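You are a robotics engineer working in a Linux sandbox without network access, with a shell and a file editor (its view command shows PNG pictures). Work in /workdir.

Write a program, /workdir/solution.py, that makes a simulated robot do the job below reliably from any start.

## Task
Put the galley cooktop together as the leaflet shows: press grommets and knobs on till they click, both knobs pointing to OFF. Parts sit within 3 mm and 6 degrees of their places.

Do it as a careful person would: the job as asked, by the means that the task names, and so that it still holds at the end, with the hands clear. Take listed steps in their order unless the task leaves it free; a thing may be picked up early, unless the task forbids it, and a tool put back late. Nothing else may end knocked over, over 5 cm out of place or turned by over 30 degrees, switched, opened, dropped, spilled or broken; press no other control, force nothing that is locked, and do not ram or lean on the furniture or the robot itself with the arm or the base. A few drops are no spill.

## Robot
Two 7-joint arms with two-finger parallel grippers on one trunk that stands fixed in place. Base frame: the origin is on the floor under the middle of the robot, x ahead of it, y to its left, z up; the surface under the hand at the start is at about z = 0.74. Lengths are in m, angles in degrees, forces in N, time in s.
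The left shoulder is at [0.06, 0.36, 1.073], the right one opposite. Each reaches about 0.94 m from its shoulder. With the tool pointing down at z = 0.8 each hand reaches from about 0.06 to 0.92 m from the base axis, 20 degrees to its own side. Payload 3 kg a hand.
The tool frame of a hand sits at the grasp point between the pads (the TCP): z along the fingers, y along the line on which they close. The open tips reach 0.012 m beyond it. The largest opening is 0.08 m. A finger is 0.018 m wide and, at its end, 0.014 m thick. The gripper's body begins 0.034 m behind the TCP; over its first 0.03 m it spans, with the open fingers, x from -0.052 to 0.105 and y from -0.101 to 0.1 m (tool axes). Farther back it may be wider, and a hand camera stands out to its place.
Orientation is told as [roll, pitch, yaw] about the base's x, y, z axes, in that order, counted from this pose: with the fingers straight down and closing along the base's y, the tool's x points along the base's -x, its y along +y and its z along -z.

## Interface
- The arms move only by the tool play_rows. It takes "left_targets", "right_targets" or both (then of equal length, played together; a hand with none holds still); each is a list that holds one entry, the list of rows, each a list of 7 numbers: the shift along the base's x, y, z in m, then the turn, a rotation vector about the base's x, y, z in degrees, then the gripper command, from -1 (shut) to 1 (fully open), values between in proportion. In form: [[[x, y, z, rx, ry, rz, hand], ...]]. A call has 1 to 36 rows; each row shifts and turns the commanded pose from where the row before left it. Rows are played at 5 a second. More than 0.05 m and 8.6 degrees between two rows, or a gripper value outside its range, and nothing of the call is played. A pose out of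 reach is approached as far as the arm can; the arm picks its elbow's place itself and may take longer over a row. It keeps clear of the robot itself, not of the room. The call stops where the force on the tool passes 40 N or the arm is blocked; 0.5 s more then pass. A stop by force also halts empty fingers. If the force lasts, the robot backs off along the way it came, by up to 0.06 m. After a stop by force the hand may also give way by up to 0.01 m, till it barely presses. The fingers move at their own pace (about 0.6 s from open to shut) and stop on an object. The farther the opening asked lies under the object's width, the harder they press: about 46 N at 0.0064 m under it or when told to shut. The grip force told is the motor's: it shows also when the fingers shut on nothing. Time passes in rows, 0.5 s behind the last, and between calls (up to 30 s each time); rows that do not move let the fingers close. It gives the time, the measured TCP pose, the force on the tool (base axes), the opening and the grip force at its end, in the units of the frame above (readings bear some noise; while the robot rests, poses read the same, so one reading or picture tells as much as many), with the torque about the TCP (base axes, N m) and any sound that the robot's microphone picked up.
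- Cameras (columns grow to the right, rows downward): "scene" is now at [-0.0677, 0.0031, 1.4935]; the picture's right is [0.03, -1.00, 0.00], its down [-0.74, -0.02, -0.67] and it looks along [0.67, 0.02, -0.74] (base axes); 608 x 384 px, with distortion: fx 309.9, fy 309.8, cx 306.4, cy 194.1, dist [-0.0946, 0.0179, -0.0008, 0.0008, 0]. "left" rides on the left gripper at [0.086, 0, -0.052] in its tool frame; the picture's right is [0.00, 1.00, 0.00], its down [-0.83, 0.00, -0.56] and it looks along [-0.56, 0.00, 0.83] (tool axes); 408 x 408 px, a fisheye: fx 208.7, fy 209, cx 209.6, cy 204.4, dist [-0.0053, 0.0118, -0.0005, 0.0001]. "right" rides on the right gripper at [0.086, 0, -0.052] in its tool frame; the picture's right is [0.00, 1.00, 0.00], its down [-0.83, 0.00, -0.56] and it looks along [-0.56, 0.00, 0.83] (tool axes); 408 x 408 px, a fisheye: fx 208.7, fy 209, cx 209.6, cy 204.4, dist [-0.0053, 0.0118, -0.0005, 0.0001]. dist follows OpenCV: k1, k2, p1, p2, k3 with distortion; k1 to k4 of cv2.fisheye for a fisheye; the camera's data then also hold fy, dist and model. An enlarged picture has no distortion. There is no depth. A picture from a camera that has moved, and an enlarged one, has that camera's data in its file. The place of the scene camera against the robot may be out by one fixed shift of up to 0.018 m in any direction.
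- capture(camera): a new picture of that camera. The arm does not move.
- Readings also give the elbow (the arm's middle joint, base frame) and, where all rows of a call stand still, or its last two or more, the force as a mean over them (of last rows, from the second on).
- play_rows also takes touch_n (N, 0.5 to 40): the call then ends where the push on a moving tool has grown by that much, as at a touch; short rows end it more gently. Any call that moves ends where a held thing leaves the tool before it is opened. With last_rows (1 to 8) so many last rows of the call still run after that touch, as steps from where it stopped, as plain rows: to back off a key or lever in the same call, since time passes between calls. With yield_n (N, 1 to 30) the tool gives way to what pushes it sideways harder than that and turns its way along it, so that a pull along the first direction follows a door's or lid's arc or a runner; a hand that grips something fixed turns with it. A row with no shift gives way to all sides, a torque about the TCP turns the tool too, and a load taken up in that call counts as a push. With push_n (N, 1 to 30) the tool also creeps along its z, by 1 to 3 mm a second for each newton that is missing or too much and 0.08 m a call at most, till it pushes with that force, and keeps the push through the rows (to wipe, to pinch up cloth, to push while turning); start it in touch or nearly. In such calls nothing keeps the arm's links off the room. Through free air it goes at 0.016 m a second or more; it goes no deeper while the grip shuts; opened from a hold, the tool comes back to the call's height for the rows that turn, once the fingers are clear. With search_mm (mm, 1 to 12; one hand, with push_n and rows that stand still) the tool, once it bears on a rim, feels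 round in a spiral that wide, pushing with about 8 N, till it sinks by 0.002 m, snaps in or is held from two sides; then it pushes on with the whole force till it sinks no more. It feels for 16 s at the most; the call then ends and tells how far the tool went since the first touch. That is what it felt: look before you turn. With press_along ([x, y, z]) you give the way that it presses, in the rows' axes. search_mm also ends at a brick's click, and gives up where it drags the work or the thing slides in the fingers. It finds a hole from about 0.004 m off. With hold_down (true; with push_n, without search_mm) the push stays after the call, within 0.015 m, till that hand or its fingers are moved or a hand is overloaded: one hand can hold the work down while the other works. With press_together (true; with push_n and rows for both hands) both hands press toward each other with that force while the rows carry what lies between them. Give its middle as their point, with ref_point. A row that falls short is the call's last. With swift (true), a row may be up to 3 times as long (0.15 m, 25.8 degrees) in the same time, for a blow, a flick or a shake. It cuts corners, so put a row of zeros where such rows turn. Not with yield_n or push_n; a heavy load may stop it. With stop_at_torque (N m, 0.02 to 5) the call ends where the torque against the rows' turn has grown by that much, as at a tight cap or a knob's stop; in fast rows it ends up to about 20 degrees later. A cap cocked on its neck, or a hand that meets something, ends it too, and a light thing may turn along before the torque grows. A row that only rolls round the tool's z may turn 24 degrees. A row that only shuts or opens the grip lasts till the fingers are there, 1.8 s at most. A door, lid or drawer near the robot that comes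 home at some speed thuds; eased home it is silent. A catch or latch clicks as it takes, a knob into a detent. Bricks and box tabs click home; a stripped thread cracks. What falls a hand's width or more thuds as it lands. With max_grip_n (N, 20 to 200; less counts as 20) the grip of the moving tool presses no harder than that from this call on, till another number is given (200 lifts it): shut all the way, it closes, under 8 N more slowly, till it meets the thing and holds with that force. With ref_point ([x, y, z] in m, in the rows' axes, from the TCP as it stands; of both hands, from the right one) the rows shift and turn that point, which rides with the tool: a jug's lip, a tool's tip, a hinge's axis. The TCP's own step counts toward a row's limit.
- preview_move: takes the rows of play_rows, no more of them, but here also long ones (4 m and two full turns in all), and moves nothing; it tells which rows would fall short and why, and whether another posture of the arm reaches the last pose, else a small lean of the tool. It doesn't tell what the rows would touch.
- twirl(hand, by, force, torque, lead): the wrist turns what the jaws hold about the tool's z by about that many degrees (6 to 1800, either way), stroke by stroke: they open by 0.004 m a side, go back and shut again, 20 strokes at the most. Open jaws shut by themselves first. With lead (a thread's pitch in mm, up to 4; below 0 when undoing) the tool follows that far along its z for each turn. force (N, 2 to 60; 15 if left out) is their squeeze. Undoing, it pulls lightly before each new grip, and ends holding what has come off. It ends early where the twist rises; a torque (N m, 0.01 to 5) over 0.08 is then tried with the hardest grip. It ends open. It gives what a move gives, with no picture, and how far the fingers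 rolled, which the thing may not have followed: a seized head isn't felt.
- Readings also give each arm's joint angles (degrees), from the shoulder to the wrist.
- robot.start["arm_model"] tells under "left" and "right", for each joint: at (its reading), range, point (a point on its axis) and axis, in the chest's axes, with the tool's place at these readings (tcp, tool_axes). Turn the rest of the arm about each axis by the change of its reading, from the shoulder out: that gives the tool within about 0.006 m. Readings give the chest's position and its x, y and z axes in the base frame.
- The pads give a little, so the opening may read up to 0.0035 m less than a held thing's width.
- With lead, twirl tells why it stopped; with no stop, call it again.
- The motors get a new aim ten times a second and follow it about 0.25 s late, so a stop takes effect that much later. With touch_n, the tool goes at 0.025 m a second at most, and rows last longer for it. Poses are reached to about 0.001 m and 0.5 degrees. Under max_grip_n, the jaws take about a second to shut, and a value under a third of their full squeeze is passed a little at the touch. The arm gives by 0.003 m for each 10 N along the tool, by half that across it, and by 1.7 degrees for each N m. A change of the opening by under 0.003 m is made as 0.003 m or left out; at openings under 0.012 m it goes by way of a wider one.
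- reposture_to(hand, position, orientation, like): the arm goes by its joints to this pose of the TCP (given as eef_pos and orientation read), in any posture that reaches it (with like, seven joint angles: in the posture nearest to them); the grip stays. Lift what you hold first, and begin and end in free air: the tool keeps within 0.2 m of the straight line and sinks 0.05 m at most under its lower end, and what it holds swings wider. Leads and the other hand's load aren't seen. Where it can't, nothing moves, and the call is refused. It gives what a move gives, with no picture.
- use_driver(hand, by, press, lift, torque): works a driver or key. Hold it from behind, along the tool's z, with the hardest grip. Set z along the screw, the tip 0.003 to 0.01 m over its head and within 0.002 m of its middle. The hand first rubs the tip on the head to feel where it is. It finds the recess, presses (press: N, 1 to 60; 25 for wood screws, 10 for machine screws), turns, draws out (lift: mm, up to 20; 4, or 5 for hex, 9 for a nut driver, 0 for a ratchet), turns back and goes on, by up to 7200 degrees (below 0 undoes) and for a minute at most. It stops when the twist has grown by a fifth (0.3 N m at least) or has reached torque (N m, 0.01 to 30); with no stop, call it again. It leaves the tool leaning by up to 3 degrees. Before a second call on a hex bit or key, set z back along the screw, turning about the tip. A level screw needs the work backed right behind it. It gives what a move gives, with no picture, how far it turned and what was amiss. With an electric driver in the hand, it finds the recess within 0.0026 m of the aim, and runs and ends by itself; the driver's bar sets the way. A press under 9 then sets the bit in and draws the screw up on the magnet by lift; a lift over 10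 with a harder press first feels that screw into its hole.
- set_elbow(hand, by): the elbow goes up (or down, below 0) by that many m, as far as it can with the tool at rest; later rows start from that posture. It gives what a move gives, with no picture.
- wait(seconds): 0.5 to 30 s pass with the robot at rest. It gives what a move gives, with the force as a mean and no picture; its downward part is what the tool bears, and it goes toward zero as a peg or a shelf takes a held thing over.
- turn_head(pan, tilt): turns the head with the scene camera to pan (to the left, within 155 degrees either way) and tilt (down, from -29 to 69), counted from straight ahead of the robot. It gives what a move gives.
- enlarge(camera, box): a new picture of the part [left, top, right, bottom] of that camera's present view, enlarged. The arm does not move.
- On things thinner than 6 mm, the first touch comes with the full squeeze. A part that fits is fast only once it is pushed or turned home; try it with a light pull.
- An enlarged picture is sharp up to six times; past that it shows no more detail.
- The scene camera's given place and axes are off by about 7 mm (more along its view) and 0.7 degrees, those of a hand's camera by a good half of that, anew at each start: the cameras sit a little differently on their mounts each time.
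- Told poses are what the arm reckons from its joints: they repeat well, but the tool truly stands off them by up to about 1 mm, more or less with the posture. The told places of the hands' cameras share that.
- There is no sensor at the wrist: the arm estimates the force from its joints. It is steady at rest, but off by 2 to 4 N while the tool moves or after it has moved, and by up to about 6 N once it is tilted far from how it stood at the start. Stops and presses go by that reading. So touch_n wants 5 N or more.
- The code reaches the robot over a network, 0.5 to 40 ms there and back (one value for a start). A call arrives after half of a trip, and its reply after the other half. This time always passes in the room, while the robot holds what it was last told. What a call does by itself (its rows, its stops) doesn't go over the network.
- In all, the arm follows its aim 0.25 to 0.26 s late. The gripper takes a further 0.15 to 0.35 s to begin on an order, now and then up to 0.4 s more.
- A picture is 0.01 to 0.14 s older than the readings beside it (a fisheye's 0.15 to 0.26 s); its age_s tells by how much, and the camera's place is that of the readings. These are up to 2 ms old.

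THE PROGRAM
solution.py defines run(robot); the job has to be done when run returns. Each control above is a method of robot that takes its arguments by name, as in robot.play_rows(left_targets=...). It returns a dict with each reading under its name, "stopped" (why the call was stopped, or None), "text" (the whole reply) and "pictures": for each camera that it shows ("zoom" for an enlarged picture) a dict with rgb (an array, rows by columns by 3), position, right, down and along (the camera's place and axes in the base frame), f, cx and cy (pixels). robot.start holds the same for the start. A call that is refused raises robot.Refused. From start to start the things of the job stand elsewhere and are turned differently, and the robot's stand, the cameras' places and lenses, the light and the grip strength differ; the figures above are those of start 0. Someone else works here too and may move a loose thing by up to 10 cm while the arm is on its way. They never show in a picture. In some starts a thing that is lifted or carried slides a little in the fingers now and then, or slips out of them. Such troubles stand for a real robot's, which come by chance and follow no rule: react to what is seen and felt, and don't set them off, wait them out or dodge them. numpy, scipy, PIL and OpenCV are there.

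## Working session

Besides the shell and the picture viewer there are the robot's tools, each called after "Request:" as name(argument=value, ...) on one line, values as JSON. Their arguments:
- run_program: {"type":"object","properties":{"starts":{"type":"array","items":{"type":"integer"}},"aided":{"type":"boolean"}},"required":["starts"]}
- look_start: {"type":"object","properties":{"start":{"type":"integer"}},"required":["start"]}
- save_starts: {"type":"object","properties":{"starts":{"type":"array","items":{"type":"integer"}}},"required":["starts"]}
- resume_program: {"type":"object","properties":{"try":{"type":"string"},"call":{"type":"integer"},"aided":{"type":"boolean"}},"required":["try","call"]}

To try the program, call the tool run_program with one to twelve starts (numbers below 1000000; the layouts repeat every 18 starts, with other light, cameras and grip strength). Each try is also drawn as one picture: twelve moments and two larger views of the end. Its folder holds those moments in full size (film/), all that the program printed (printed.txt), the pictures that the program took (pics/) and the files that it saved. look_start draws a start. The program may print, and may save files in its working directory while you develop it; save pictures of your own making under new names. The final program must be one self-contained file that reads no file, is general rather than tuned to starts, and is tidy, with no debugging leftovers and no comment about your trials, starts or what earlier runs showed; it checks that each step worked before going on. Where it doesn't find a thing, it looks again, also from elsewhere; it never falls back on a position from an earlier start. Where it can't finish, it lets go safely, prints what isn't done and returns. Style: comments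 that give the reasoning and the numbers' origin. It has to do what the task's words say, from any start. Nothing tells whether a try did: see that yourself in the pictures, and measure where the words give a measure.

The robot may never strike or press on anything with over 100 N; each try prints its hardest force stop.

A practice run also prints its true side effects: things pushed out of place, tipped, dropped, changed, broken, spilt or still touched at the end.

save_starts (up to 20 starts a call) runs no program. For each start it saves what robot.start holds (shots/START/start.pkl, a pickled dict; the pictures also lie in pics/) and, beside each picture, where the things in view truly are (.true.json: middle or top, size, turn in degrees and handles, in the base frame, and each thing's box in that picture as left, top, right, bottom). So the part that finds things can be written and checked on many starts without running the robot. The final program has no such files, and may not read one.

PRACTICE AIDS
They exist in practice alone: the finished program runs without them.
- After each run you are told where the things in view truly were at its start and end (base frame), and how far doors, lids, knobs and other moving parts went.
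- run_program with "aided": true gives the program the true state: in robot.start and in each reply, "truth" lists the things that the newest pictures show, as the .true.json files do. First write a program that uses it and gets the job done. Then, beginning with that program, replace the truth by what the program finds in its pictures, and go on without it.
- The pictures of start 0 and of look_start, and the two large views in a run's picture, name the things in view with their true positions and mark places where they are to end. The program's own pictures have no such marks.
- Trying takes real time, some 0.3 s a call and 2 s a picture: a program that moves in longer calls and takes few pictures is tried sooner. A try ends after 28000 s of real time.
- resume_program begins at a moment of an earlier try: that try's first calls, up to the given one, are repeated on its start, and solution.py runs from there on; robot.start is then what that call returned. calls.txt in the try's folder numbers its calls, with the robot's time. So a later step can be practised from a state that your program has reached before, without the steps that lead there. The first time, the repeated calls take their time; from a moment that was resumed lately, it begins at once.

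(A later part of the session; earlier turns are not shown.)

```bash
cd /workdir; ls; wc -l src/*.py dev/*.py; cat src/a_geometry.py src/b_shapes.py src/c_kit.py
```

```text
build.py
dev
pics
runs
shots
solution.py
src
start0
    91 src/a_geometry.py
   120 src/b_shapes.py
   151 src/c_kit.py
   198 src/d_vision.py
   306 src/e_bench.py
   231 src/f_arm.py
   211 src/g_plan.py
   465 src/h_job.py
    19 dev/calib.py
    42 dev/cases.py
     9 dev/cmd.py
    40 dev/common.py
    14 dev/crop.py
    47 dev/dims.py
    85 dev/e.py
    40 dev/explib.py
    30 dev/harvest.py
    20 dev/he.py
    19 dev/hm.py
    29 dev/kit.py
    13 dev/mos.py
    12 dev/o.py
    36 dev/pads.py
    38 dev/pads2.py
    39 dev/parts.py
    32 dev/plan.py
     8 dev/rows.py
    11 dev/searches.py
     8 dev/show.py
     2 dev/sub.py
    33 dev/survey.py
    20 dev/survey0.py
     3 dev/t.py
    95 dev/tail.py
     9 dev/track.py
    16 dev/truth.py
  2542 total
import cv2
import numpy as np
from scipy import ndimage
from scipy.spatial.transform import Rotation

MM = 0.001
DEG = np.pi / 180
UP = np.array([0.0, 0.0, 1.0])


# ---------------------------------------------------------------------------
# Poses: 4 x 4 matrices, lengths in m, angles in radians
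# ---------------------------------------------------------------------------

def pose(at=(0, 0, 0), turn=(0, 0, 0)):
    """The pose with this origin and this rotation vector."""
    T = np.eye(4)
    T[:3, :3] = cv2.Rodrigues(np.array(turn, float))[0]
    T[:3, 3] = at
    return T


def yawed(angle):
    return pose(turn=(0, 0, angle))


def pitched(degrees):
    return pose(turn=(0, degrees * DEG, 0))


def nudged(T, shift, turn=(0, 0, 0)):
    """T shifted, and turned about its own origin, both in the outer frame's axes."""
    new = pose(T[:3, 3] + shift, turn)
    new[:3, :3] = new[:3, :3] @ T[:3, :3]
    return new


def raised(T, height):
    return pose(UP * height) @ T


def inverse(T):
    return np.linalg.inv(T)


def carry(T, points):
    return np.asarray(points) @ T[:3, :3].T + T[:3, 3]


def unit(v):
    return v / (np.linalg.norm(v, axis=-1, keepdims=True) + 1e-12)


def angle_between(a, b):
    return np.arccos(np.clip(np.sum(unit(a) * unit(b), axis=-1), -1, 1))


def turn_between(A, B):
    """The rotation vector, in the outer frame's axes, that turns A into B."""
    return Rotation.from_matrix(B[:3, :3] @ A[:3, :3].T).as_rotvec()


def lean_of(axis):
    """The shortest rotation vector that takes the vertical to this axis."""
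    side = np.cross(UP, axis) + [1e-9, 0, 0]
    return unit(side) * angle_between(UP, axis)


def wrapped(angle):
    return (angle + np.pi) % (2 * np.pi) - np.pi


def grid(*axes):
    """All combinations of the values on each axis, as rows."""
    return np.stack(np.meshgrid(*axes, indexing="ij"), -1).reshape(-1, len(axes))


def span(reach, step):
    """Values from -reach to reach, with zero among them."""
    return np.arange(-round(reach / step), round(reach / step) + 1) * step


def turns_about_z(count, within=2 * np.pi):
    return np.array([yawed(within * k / count) for k in range(count)])


def products(first, second):
    """Each of the first poses times each of the second."""
    return (np.asarray(first)[:, None] @ np.asarray(second)[None]).reshape(-1, 4, 4)


# ---------------------------------------------------------------------------
# Shapes: the edges that a camera sees of a thing
# ---------------------------------------------------------------------------

def ring(x, y, z, radius):
    """The corners of a level circle."""
    a = np.linspace(0, 2 * np.pi, 73)
    return np.column_stack([x + radius * np.cos(a), y + radius * np.sin(a), np.full(73, z)])


def rectangle(x0, x1, y0, y1, z):
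    return np.array([(x0, y0, z), (x1, y0, z), (x1, y1, z), (x0, y1, z), (x0, y0, z)], float)


def along_line(corners, step):
    """Evenly spaced points on a polyline, with its direction at each."""
    corners = np.asarray(corners, float)
    legs = np.diff(corners, axis=0)
    run = np.r_[0, np.cumsum(np.linalg.norm(legs, axis=1))]
    count = max(int(round(run[-1] / step)), 1)
    s = (np.arange(count) + 0.5) * run[-1] / count
    leg = np.clip(np.searchsorted(run, s) - 1, 0, len(legs) - 1)
    ways = unit(legs)[leg]
    return corners[leg] + ways * (s - run[leg])[:, None], ways


class Shape:
    """A thing made of turned pieces, boxes and round wires, all given in mm.

    lathes: (x, y, outer, bore), with both profiles as (z, radius) pairs from below.
    boxes:  (low corner, high corner); their edges count only if given as lines too.
    wires:  (start, end, radius).
    lines:  polylines that show as edges.
    """

    def __init__(self, step, lathes=(), boxes=(), wires=(), lines=()):
        self.step = step * MM
        self.lathes = [(np.array([x, y]) * MM, np.array(outer, float) * MM,
                        np.array(bore or [(0, 0)], float) * MM) for x, y, outer, bore in lathes]
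        self.boxes = [np.array(box, float) * MM for box in boxes]
        self.wires = [(*along_line(np.array([a, b]) * MM, self.step), radius * MM)
                      for a, b, radius in wires]
        curves = [np.array(line, float) * MM for line in lines]
        for middle, outer, bore in self.lathes:
            curves += [ring(*middle, z, radius) for z, radius in (*outer, *bore) if radius > 0]
        samples = [along_line(curve, self.step) for curve in curves]
        self.points = np.vstack([p for p, _ in samples] or [np.zeros((0, 3))])
        self.ways = np.vstack([w for _, w in samples] or [np.zeros((0, 3))])
        self.skin = self.surface()
        cloud = np.vstack([self.points, self.skin])
        self.middle = (cloud.min(0) + cloud.max(0)) / 2
        self.radius = np.linalg.norm(cloud - self.middle, axis=1).max()

    def surface(self):
        """Points all over the outside, a step apart; bores count as filled."""
        points = [np.zeros((0, 3))]
        for middle, outer, _ in self.lathes:
            profile = np.vstack([(outer[0, 0], 0), outer, (outer[-1, 0], 0)])
            for z, radius in (*along_line(profile, self.step)[0], *outer):
                points.append(along_line(ring(*middle, z, radius + 1e-5), self.step)[0])
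        for low, high in self.boxes:
            cells = grid(*(np.linspace(a, b, int((b - a) / self.step) + 2) for a, b in zip(low, high)))
            points.append(cells[((cells == low) | (cells == high)).any(1)])
        for p, _, radius in self.wires:
            points += [p + radius * way for way in (*np.eye(3), *-np.eye(3))]
        return np.vstack(points)

    def hides(self, points, eye):
        """Whether this shape stands between each point and the eye (own frame)."""
        slack = 0.25 * MM                   # so that an edge doesn't hide itself
        rays = unit(eye - points)
        hidden = np.zeros(len(points), bool)
        for low, high in self.boxes:
            a, b = (np.array([low + slack, high - slack])[:, None] - points) / (rays + 1e-12)
            enter, leave = np.minimum(a, b).max(1), np.maximum(a, b).min(1)
            hidden |= leave > np.maximum(enter, 0)
        for middle, outer, bore in self.lathes:
            # Follow each ray through the slab that the turned piece lies in.
            a, b = (outer[[0, -1], :1] - points[:, 2]) / (rays[:, 2] + 1e-12)
            nearest = np.sum((np.r_[middle, outer[:, 0].mean()] - points) * rays, axis=1)
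            size = np.hypot(outer[:, 1].max(), np.ptp(outer[:, 0]) / 2)
            enter = np.maximum(np.maximum(np.minimum(a, b), nearest - size), 0)
            leave = np.minimum(np.maximum(a, b), nearest + size)
            t = enter[:, None] + (leave - enter)[:, None] * np.linspace(0.03, 0.97, 14)
            q = points[:, None] + t[..., None] * rays[:, None]
            r, z = np.hypot(q[..., 0] - middle[0], q[..., 1] - middle[1]), q[..., 2]
            inside = enter[:, None] < leave[:, None]
            for level in (z - slack, z + slack):
                hollow = np.interp(level, *bore.T, left=0, right=0)
                inside = inside & (r < np.interp(level, *outer.T, left=0, right=0) - slack) \
                    & ((hollow == 0) | (r > hollow + slack))
            hidden |= inside.any(1)
        return hidden

    def edges(self, eye):
        """Points and directions of the edges and outlines seen from the eye (own frame)."""
        points, ways = [self.points], [self.ways]
        for middle, outer, _ in self.lathes:
            offset = eye[:2] - middle
            for (z0, r0), (z1, r1) in zip(outer, outer[1:]):
                if z1 - z0 < 2 * MM:
                    continue
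                # The outline of a cone lies where its tangent plane holds the eye.
                cosine = (r0 + (r1 - r0) * (eye[2] - z0) / (z1 - z0)) / (np.hypot(*offset) + 1e-9)
                for side in (-1, 1) if abs(cosine) < 1 else ():
                    a = np.arctan2(offset[1], offset[0]) + side * np.arccos(cosine)
                    spoke = np.array([np.cos(a), np.sin(a)])
                    p, w = along_line([(*(middle + r0 * spoke), z0), (*(middle + r1 * spoke), z1)],
                                      self.step)
                    points.append(p)
                    ways.append(w)
        for p, w, radius in self.wires:
            side = unit(np.cross(w, eye - p)) * radius
            points += [p + side, p - side]
            ways += [w, w]
        points, ways = np.vstack(points), np.vstack(ways)
        seen = ~self.hides(points, eye)
        return points[seen], ways[seen]


# ---------------------------------------------------------------------------
# The kit, in mm, as measured in enlarged pictures. The cooktop's frame has its origin in the
# middle of the top plate, x from the knobs to the burners, y toward the large burner.
# ---------------------------------------------------------------------------

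TABLE = -57
PLATE = (-125, 125, -170, 170, 0)           # from x to x, from y to y, top
BOARD = (-155, 175, -430, 430, -48)         # the body is clamped to this board, the rack fixed on it
RACK = (-125, 119, -407, -383, -39)
RACK_HOLES = [(x, -395) for x in (-105, -37, 31, 99)]
LARGE, SMALL = (32, 82), (32, -82)          # the burners
FOOT = 57.5                                 # a pan support's feet, from its middle in x and y
HOLES = [(x + s * FOOT, y - s * FOOT) for x, y in (LARGE, SMALL) for s in (1, -1)]
SPINDLES = [(-86, 60), (-86, -60)]          # each with its OFF dot 28.5 further along x

FITTINGS = [(*LARGE, [(0, 33), (11, 29)], [(10.9, 14), (11, 14)]),
            (*SMALL, [(0, 26), (11, 22)], [(10.9, 10), (11, 10)]),
            *[(x, y, [(0, 8), (8.1, 8), (9, 7), (9.01, 3), (19, 3), (20, 2)], None) for x, y in SPINDLES]]
MARKS = [rectangle(*PLATE), *[ring(x, y, 0, 5.7) for x, y in HOLES],
         *[ring(x + 28.5, y, 0, 2.5) for x, y in SPINDLES]]
COOKTOP = Shape(2.5, FITTINGS, lines=MARKS)
KIT = Shape(6, FITTINGS, [((-125, -170, -10), (125, 170, 0)), ((-105, -150, -48), (105, 150, -10))],
            lines=[*MARKS, rectangle(*BOARD), rectangle(*RACK)])
# The leaflet stands behind the cooktop and leans back; its frame is at the middle of its foot.
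LEAFLET = Shape(8, lines=[[(0, -210, 1), (0, 210, 1), (148, 210, 264), (148, -210, 264), (0, -210, 1)]])

TOOL_DOWN = np.diag([-1.0, 1.0, -1.0, 1.0])             # the tool's axes at orientation [0, 0, 0]
# How a part may be set down: upright, on its side or on its head. A grommet tips off its head at
# a lean of 128 degrees, so at 110 it is as good as on its side.
RESTING = [[pitched(0)], [pitched(90), pitched(-90), pitched(110), pitched(-110)], [pitched(180)]]


def leaning(degrees, count):
    """Stances that lean by so much, to so many sides."""
    return products(turns_about_z(count), [pitched(degrees)])


def rim_handles(low, high, leans):
    """Ways to hold a round part by its wall between two heights: the tool's poses and their costs.

    The pads meet the wall along a line. The more of it lies on them (they span 8 either way in
    the tool's x and -5 to 11 in its z), the safer the hold; 4.5 is the least that is taken.
    """
    handles, costs = [], []
    line = np.outer(np.linspace(low, high, 25), UP) * MM
    for lean, x, z in grid(leans, (-6, -3, 0, 3, 6), (3, 5, 6.5, 7.5, 9)):
        handle = pose(line.mean(0), (0, lean * DEG, 0)) @ TOOL_DOWN @ pose((-x * MM, 0, -z * MM))
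        across, _, along = carry(inverse(handle), line).T / MM
        held = np.mean((abs(across) < 8) & (along > -5) & (along < 11)) * (high - low)
        if held >= 4.5:
            handles.append(handle)
            costs.append(0.4 * max(8 - held, 0) + (x / 5) ** 2 + 0.01 * abs(lean))
    return np.array(handles), np.array(costs)


class Kind:
    """One sort of part. Its frame has the origin in the middle of its underside, as fitted.

    width: where the pads hold it.  seats: its places.  entry: how far it sinks into one.
    symmetry: in how many turns about its axis it looks alike (24 stands for round).
    stances: the attitudes from which the search for it in a picture starts, likeliest first.
    clarity: the shares of its edges that a picture must bear out for a likely and for a certain
    sighting. They differ since some edges are faint, such as black on black.
    """

    def __init__(self, name, colour, shape, width, handles, seats, entry, stances, clarity,
                 symmetry=24, clicks=False, soft=False, marked=None):
        self.name, self.colour, self.shape, self.clarity = name, colour, shape, clarity
        self.width, self.entry = width * MM, entry * MM
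        self.handles, self.handle_costs = handles
        self.seats = [pose(np.array(seat) * MM) for seat in seats]
        self.stances, self.symmetry, self.turns = stances, symmetry, turns_about_z(symmetry)
        self.round, self.clicks, self.soft = symmetry == 24, clicks, soft
        self.solid, self.height = bool(shape.lathes), shape.skin[:, 2].max()
        # The points at which its colour shows.
        self.marked = shape.skin[::len(shape.skin) // 80] if marked is None else np.array(marked) * MM


ROUND_STANCES = [[np.eye(4)], leaning(22, 8), [*leaning(45, 8), pitched(180)]]
SMALL_LEANS = span(40, 10)


def crown(size, burner, radius, spigot, recess):
    shape = Shape(2, [(0, 0, [(0, spigot - 1), (1, spigot), (9, spigot), (9.01, radius), (21, radius)],
                       [(14, recess), (20, recess), (21, recess + 1)])])
    return Kind(f"{size} burner crown", "gold", shape, 2 * radius, rim_handles(9, 21, SMALL_LEANS),
                [(*burner, 2)], 9, ROUND_STANCES, (0.42, 0.54))


def disc(size, burner, radius, spigot):
    shape = Shape(2, [(0, 0, [(0, spigot - 1), (1, spigot), (5.9, spigot), (5.91, radius),
                              (13.1, radius), (15, 0)], None)])
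    return Kind(f"{size} burner disc", "dark", shape, 2 * radius, rim_handles(6, 13, SMALL_LEANS),
                [(*burner, 17)], 6, ROUND_STANCES, (0.56, 0.74))


def grommet():
    shape = Shape(1, [(0, 0, [(0, 3.7), (0.8, 4.6), (8, 4.6), (8.01, 8.5), (18, 8.5)],
                       [(9, 3.4), (16.5, 3.4), (18, 5)])])
    stances = [[np.eye(4)], [*leaning(84, 12), *leaning(25, 6), pitched(180)],
               [*leaning(55, 10), *leaning(115, 10), *leaning(150, 6)]]
    handles, costs = rim_handles(8, 18, np.arange(-170, 181, 10))
    # One that lies close along an edge can be pulled clear by its ends, which are 18 apart.
    by_ends = [pose((0, 0, 0.009), (side * np.pi / 2, 0, 0)) @ pitched(90) @ pose((-x * MM, 0, -z * MM))
               for side, x, z in grid((-1, 1), (-5, 0, 5), (5, 7.5))]
    return Kind("grommet", "red", shape, 17, (np.vstack([handles, by_ends]), np.r_[costs, np.full(12, 3)]),
                [(x, y, -8) for x, y in HOLES], 8, stances, (0.45, 0.72), clicks=True, soft=True)


def pan_support():
    """A square wire frame on four posts, with four fingers that rise from it and point inward."""
    quarter = [((FOOT, FOOT, 0), (FOOT, FOOT, 22), 2.7), ((FOOT, 3 - FOOT, 25), (FOOT, FOOT - 3, 25), 2.85),
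               ((FOOT, 0, 28), (FOOT, 0, 39), 2.85), ((FOOT - 5, 0, 44), (18, 0, 44), 2.85)]
    wires = [(carry(turn, a), carry(turn, b), radius) for turn in turns_about_z(4) for a, b, radius in quarter]
    shape = Shape(3, wires=wires)
    # It is held by a finger's tip, near its weight, and with the camera outside, to see it whole.
    handles = [pose((-0.029, 0, 0.044), (0, lean * DEG, 0)) @ TOOL_DOWN @ pose((0, 0, -0.005))
               for lean in (0, -15, 15)]
    return Kind("pan support", "dark", shape, 6, (np.array(handles), np.array([0, 1, 1])),
                [(*LARGE, 0), (*SMALL, 0)], 10, [turns_about_z(15, np.pi / 2)], (0.55, 0.76), symmetry=4,
                marked=np.vstack([points for points, _, _ in shape.wires])[::3] / MM)


def bezel():
    shape = Shape(2, [(0, 0, [(0, 22), (7, 22), (8, 21)], [(0, 8.5), (8, 8.5)])])
    return Kind("bezel", "dark", shape, 44, rim_handles(0, 7.5, SMALL_LEANS),
                [(x, y, 0) for x, y in SPINDLES], 9, [*ROUND_STANCES[:2], leaning(45, 8)], (0.58, 0.75),
                marked=ring(0, 0, 8, 15))


def knob():
    """A skirt with a fin on it. The fin's red stripe points along x, which is OFF when seated."""
    fin = [rectangle(-14.8, 14.8, -5.7, 5.7, 26), rectangle(3.2, 14.6, -1.6, 1.6, 26),
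           *[[(x, y, 14), (x, y, 26)] for x, y in grid((-14.8, 14.8), (-5.7, 5.7))]]
    shape = Shape(1.5, [(0, 0, [(0, 17), (12, 17), (13, 16)], None)],
                  [((-14.8, -5.7, 12), (14.8, 5.7, 26))], lines=fin)
    handles, costs = rim_handles(0, 12, SMALL_LEANS)
    stances = [turns_about_z(18), products(leaning(24, 6), turns_about_z(12))]
    return Kind("knob", "red", shape, 34, (products(turns_about_z(24), handles), np.tile(costs, 24)),
                [(x, y, 9) for x, y in SPINDLES], 11, stances, (0.48, 0.61), symmetry=1, clicks=True,
                marked=[(x, 0, 26) for x in range(5, 14)])


# The leaflet's steps 2 to 7; its step 1 is the body, which already stands on the board.
STEPS = [[grommet()],
         [crown("large", LARGE, 29, 12.5, 18), crown("small", SMALL, 22, 8.5, 13)],
         [disc("large", LARGE, 29, 17.5), disc("small", SMALL, 22, 12.5)],
         [pan_support()], [bezel()], [knob()]]
KINDS = [kind for step in STEPS for kind in step]
```

```bash
cd /workdir; cat src/d_vision.py
```

```text
# ---------------------------------------------------------------------------
# Vision: laying shapes on the edges of a picture
# ---------------------------------------------------------------------------

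def camera_pose(picture):
    """The camera's pose as the robot tells it."""
    T = pose(picture["position"])
    axes = np.column_stack([picture["right"], picture["down"], picture["along"]])
    T[:3, :3] = Rotation.from_matrix(axes).as_matrix()
    return T


class View:
    """An enlarged picture (it has no distortion) with its camera's pose."""

    def __init__(self, picture, mount=np.eye(4), screens=()):
        self.rgb = np.asarray(picture["rgb"], np.float32)
        self.size = np.array(self.rgb.shape[1::-1])
        self.f, self.centre = picture["f"], np.array([picture["cx"], picture["cy"]])
        self.told = camera_pose(picture)
        self.camera = self.told @ mount     # mount: how the camera truly sits against the told pose
        self.screens = list(screens)        # (shape, pose) of what may be in the way
        self.tensors, self.maps = {}, {}    # worked out when first needed

    def pixels(self, seen):
        """Pixels of points given in the camera's frame."""
        return self.centre + self.f * seen[..., :2] / np.maximum(seen[..., 2:], 1e-3)

    def project(self, points):
        return self.pixels(carry(inverse(self.camera), points))

    def point_at(self, pixels, height):
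        """Where the pixels' rays meet the level plane at this height."""
        rays = (pixels - self.centre) / self.f @ self.camera[:3, :2].T + self.camera[:3, 2]
        return self.camera[:3, 3] + rays * (height - self.camera[2, 3]) / np.minimum(rays[..., 2:], -1e-3)

    def scale_at(self, point):
        """Pixels per metre."""
        return self.f / max(carry(inverse(self.camera), point)[2], 0.02)

    def shows(self, seen):
        """Whether points, given in the camera's frame, are in the picture and not screened."""
        pixels = self.pixels(seen)
        shown = np.all((pixels > 2) & (pixels < self.size - 3), axis=-1) & (seen[:, 2] > 0.02)
        rays = unit(seen)
        for screen, T in self.screens:
            to_screen = inverse(T) @ self.camera
            middle = carry(inverse(to_screen), screen.middle)
            near = shown & (np.linalg.norm(np.cross(rays, middle), axis=1) < screen.radius)
            if near.any():
                shown[near] = ~screen.hides(carry(to_screen, seen[near]), to_screen[:3, 3])
        return shown

    def contrast(self, pixels, normals, blur=1.0):
        """The colour step across edges of these normals, as a share of the brightness there."""
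        blur = 1.4 ** round(np.log(max(blur, 1.0)) / np.log(1.4))
        if blur not in self.tensors:
            smooth = cv2.GaussianBlur(self.rgb, (0, 0), blur)
            gx, gy = (cv2.Sobel(smooth, cv2.CV_32F, *order) * (blur / 3.2) for order in ((1, 0), (0, 1)))
            self.tensors[blur] = np.dstack([(gx * gx).mean(2), (gx * gy).mean(2), (gy * gy).mean(2),
                                            cv2.blur(smooth.mean(2), (5, 5)) + 25])
        xx, xy, yy, light = np.moveaxis(
            cv2.remap(self.tensors[blur], pixels.astype(np.float32), None, cv2.INTER_LINEAR), -1, 0)
        nx, ny = normals[:, :1], normals[:, 1:]
        across = np.maximum(nx * nx * xx + 2 * nx * ny * xy + ny * ny * yy, 0)
        step = np.sqrt(across) - 1.5 * np.sqrt(np.maximum(xx + yy - across, 0))
        return np.maximum(step, 0), np.maximum(light, 25)


def outline(shape, view, seen_as):
    """A shape's visible edges: own points, pixels, normals, and the length (m) each stands for.

    seen_as is the shape's pose in the camera's frame.
    """
    points, ways = shape.edges(inverse(seen_as)[:3, 3])
    seen = carry(seen_as, points)
    pixels = view.pixels(seen)
    tangents = view.pixels(carry(seen_as, points + ways * shape.step)) - pixels
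    keep = view.shows(seen)
    lengths = np.minimum(np.linalg.norm(tangents, axis=1) * seen[:, 2] / view.f, shape.step)
    return points[keep], pixels[keep], unit(tangents[keep, ::-1] * [1, -1]), lengths[keep]


def belief(step, light):
    """0 to 1: how surely a colour step is an edge. Grain and shading stay under some 4 %."""
    share = (step / light) ** 2
    return share / (share + 0.05 ** 2)


def nearest_edges(view, pixels, normals, reach):
    """For each pixel, the offset along its normal to the likeliest edge, and the belief in it."""
    offsets = np.linspace(-reach, reach, 21)
    step, light = view.contrast(pixels[:, None] + offsets[:, None] * normals[:, None], normals, reach / 7)
    inner = step[:, 1:-1]
    peak = (inner >= step[:, :-2]) & (inner > step[:, 2:])
    sure = belief(inner, light[:, 1:-1]) * peak
    best = np.argmax(sure * inner ** 0.3 * np.exp(-1.5 * (offsets[1:-1] / reach) ** 2), axis=1)
    row = np.arange(len(pixels))
    a, b, c = (step[row, best + k] for k in range(3))
    between = np.clip(0.5 * (a - c) / np.minimum(a - 2 * b + c, -1e-6), -0.5, 0.5)
    return offsets[best + 1] + between * reach / 10, sure[row, best]


def settle(pairs, seen_as, spread, reaches):
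    """Robust least squares of shapes' edges on pictures' edges.

    pairs are (shape, view). seen_as(x) gives each shape's pose in its camera's frame for the
    unknowns x, which start at zero and are expected within spread. Each round looks for edges
    within the next of reaches (m). Returns x.
    """
    spread = np.array(spread, float)
    x = np.zeros(len(spread))
    for reach in reaches:
        matches = []
        for k, ((shape, view), T) in enumerate(zip(pairs, seen_as(x))):
            points, pixels, normals, lengths = outline(shape, view, T)
            if len(points) < 3:
                continue
            scale = view.f / np.median(carry(T, points)[:, 2])
            window = max(reach * scale, 2.5)
            offsets, sure = nearest_edges(view, pixels, normals, window)
            # Neighbouring points err together: 4 mm of edge count as one measurement.
            noise = max(0.12 * window, 0.08 * MM * scale)
            matches.append((k, view, points, normals / noise, pixels + offsets[:, None] * normals,
                            sure * lengths / (4 * MM)))
        if not matches:
            break

        def misfit(values):
            poses = seen_as(values)
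            return np.concatenate([np.sum((view.pixels(carry(poses[k], points)) - found) * normals, axis=1)
                                   for k, view, points, normals, found, _ in matches])

        weights, errors = np.concatenate([match[-1] for match in matches]), misfit(x)
        slopes = np.column_stack([(misfit(x + 1e-5 * e) - errors) / 1e-5 for e in np.eye(len(x))])
        change = np.zeros(len(x))
        for width in (5, 3, 2, 2):
            trust = weights / (1 + ((errors + slopes @ change) / width) ** 2) ** 2
            change = -np.linalg.solve(slopes.T * trust @ slopes + np.diag(spread ** -2),
                                      slopes.T * trust @ errors + x / spread ** 2)
        x += change
    return x


def fit(shape, T, views, spread, reaches, axes=np.eye(3)):
    """The pose near T that lays the shape on the views' edges.

    spread: how far it may shift along (mm) and turn about (degrees) the given axes.
    """
    middle = carry(T, shape.middle)
    cameras = [inverse(view.camera) for view in views]

    def moved(x):
        return pose(middle + axes @ x[:3], axes @ x[3:]) @ pose(-middle) @ T

    return moved(settle([(shape, view) for view in views], lambda x: [c @ moved(x) for c in cameras],
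                        np.array(spread) * ([MM] * 3 + [DEG] * 3), np.array(reaches) * MM))


def borne_out(shape, T, views):
    """The length (m) of the shape's edges that the views bear out, and the length in view."""
    found = total = 0.0
    for view in views:
        _, pixels, normals, lengths = outline(shape, view, inverse(view.camera) @ T)
        if len(pixels):
            slack = max(0.35 * MM * view.scale_at(carry(T, shape.middle)), 0.9)
            offsets, sure = nearest_edges(view, pixels, normals, 2.5 * slack)
            found += np.sum(lengths * sure * np.exp(-0.5 * (offsets / slack) ** 2))
            total += lengths.sum()
    return found, total


def sweep(shape, T, view, shifts, blur, weights=1.0):
    """The one of the shifts that lays the most edges on the view's, give or take blur (m).

    Returns the length (m) of those edges, less a toll on all that should show, and the shifted T.
    """
    to_camera = inverse(view.camera)
    points, _, normals, lengths = outline(shape, view, to_camera @ T)
    if len(points) < 3:
        return -np.inf, T
    every = len(points) // 120 + 1          # some hundred points tell enough
    points, normals, lengths = points[::every], normals[::every], lengths[::every] * every
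    pixels = view.pixels(carry(to_camera @ T, points)[:, None] + shifts @ to_camera[:3, :3].T)
    step, light = view.contrast(pixels, normals, blur * view.scale_at(carry(T, shape.middle)))
    found = weights * (lengths @ belief(step, light))
    return found.max() - 0.4 * lengths.sum(), nudged(T, shifts[found.argmax()])


def fit_from_afar(shape, T, view, reach, spread, reaches):
    """fit() for a guess that is off by up to reach (m) any way, where other edges would mislead it."""
    across, tries = span(reach, reach / 20), []
    for depth in span(reach, reach / 5):
        shifts = grid(across, across, [depth]) @ view.camera[:3, :3].T
        tries.append(fit(shape, sweep(shape, T, view, shifts, reach / 25)[1], [view], spread, reaches))
    return max(tries, key=lambda T: borne_out(shape, T, [view])[0])
```

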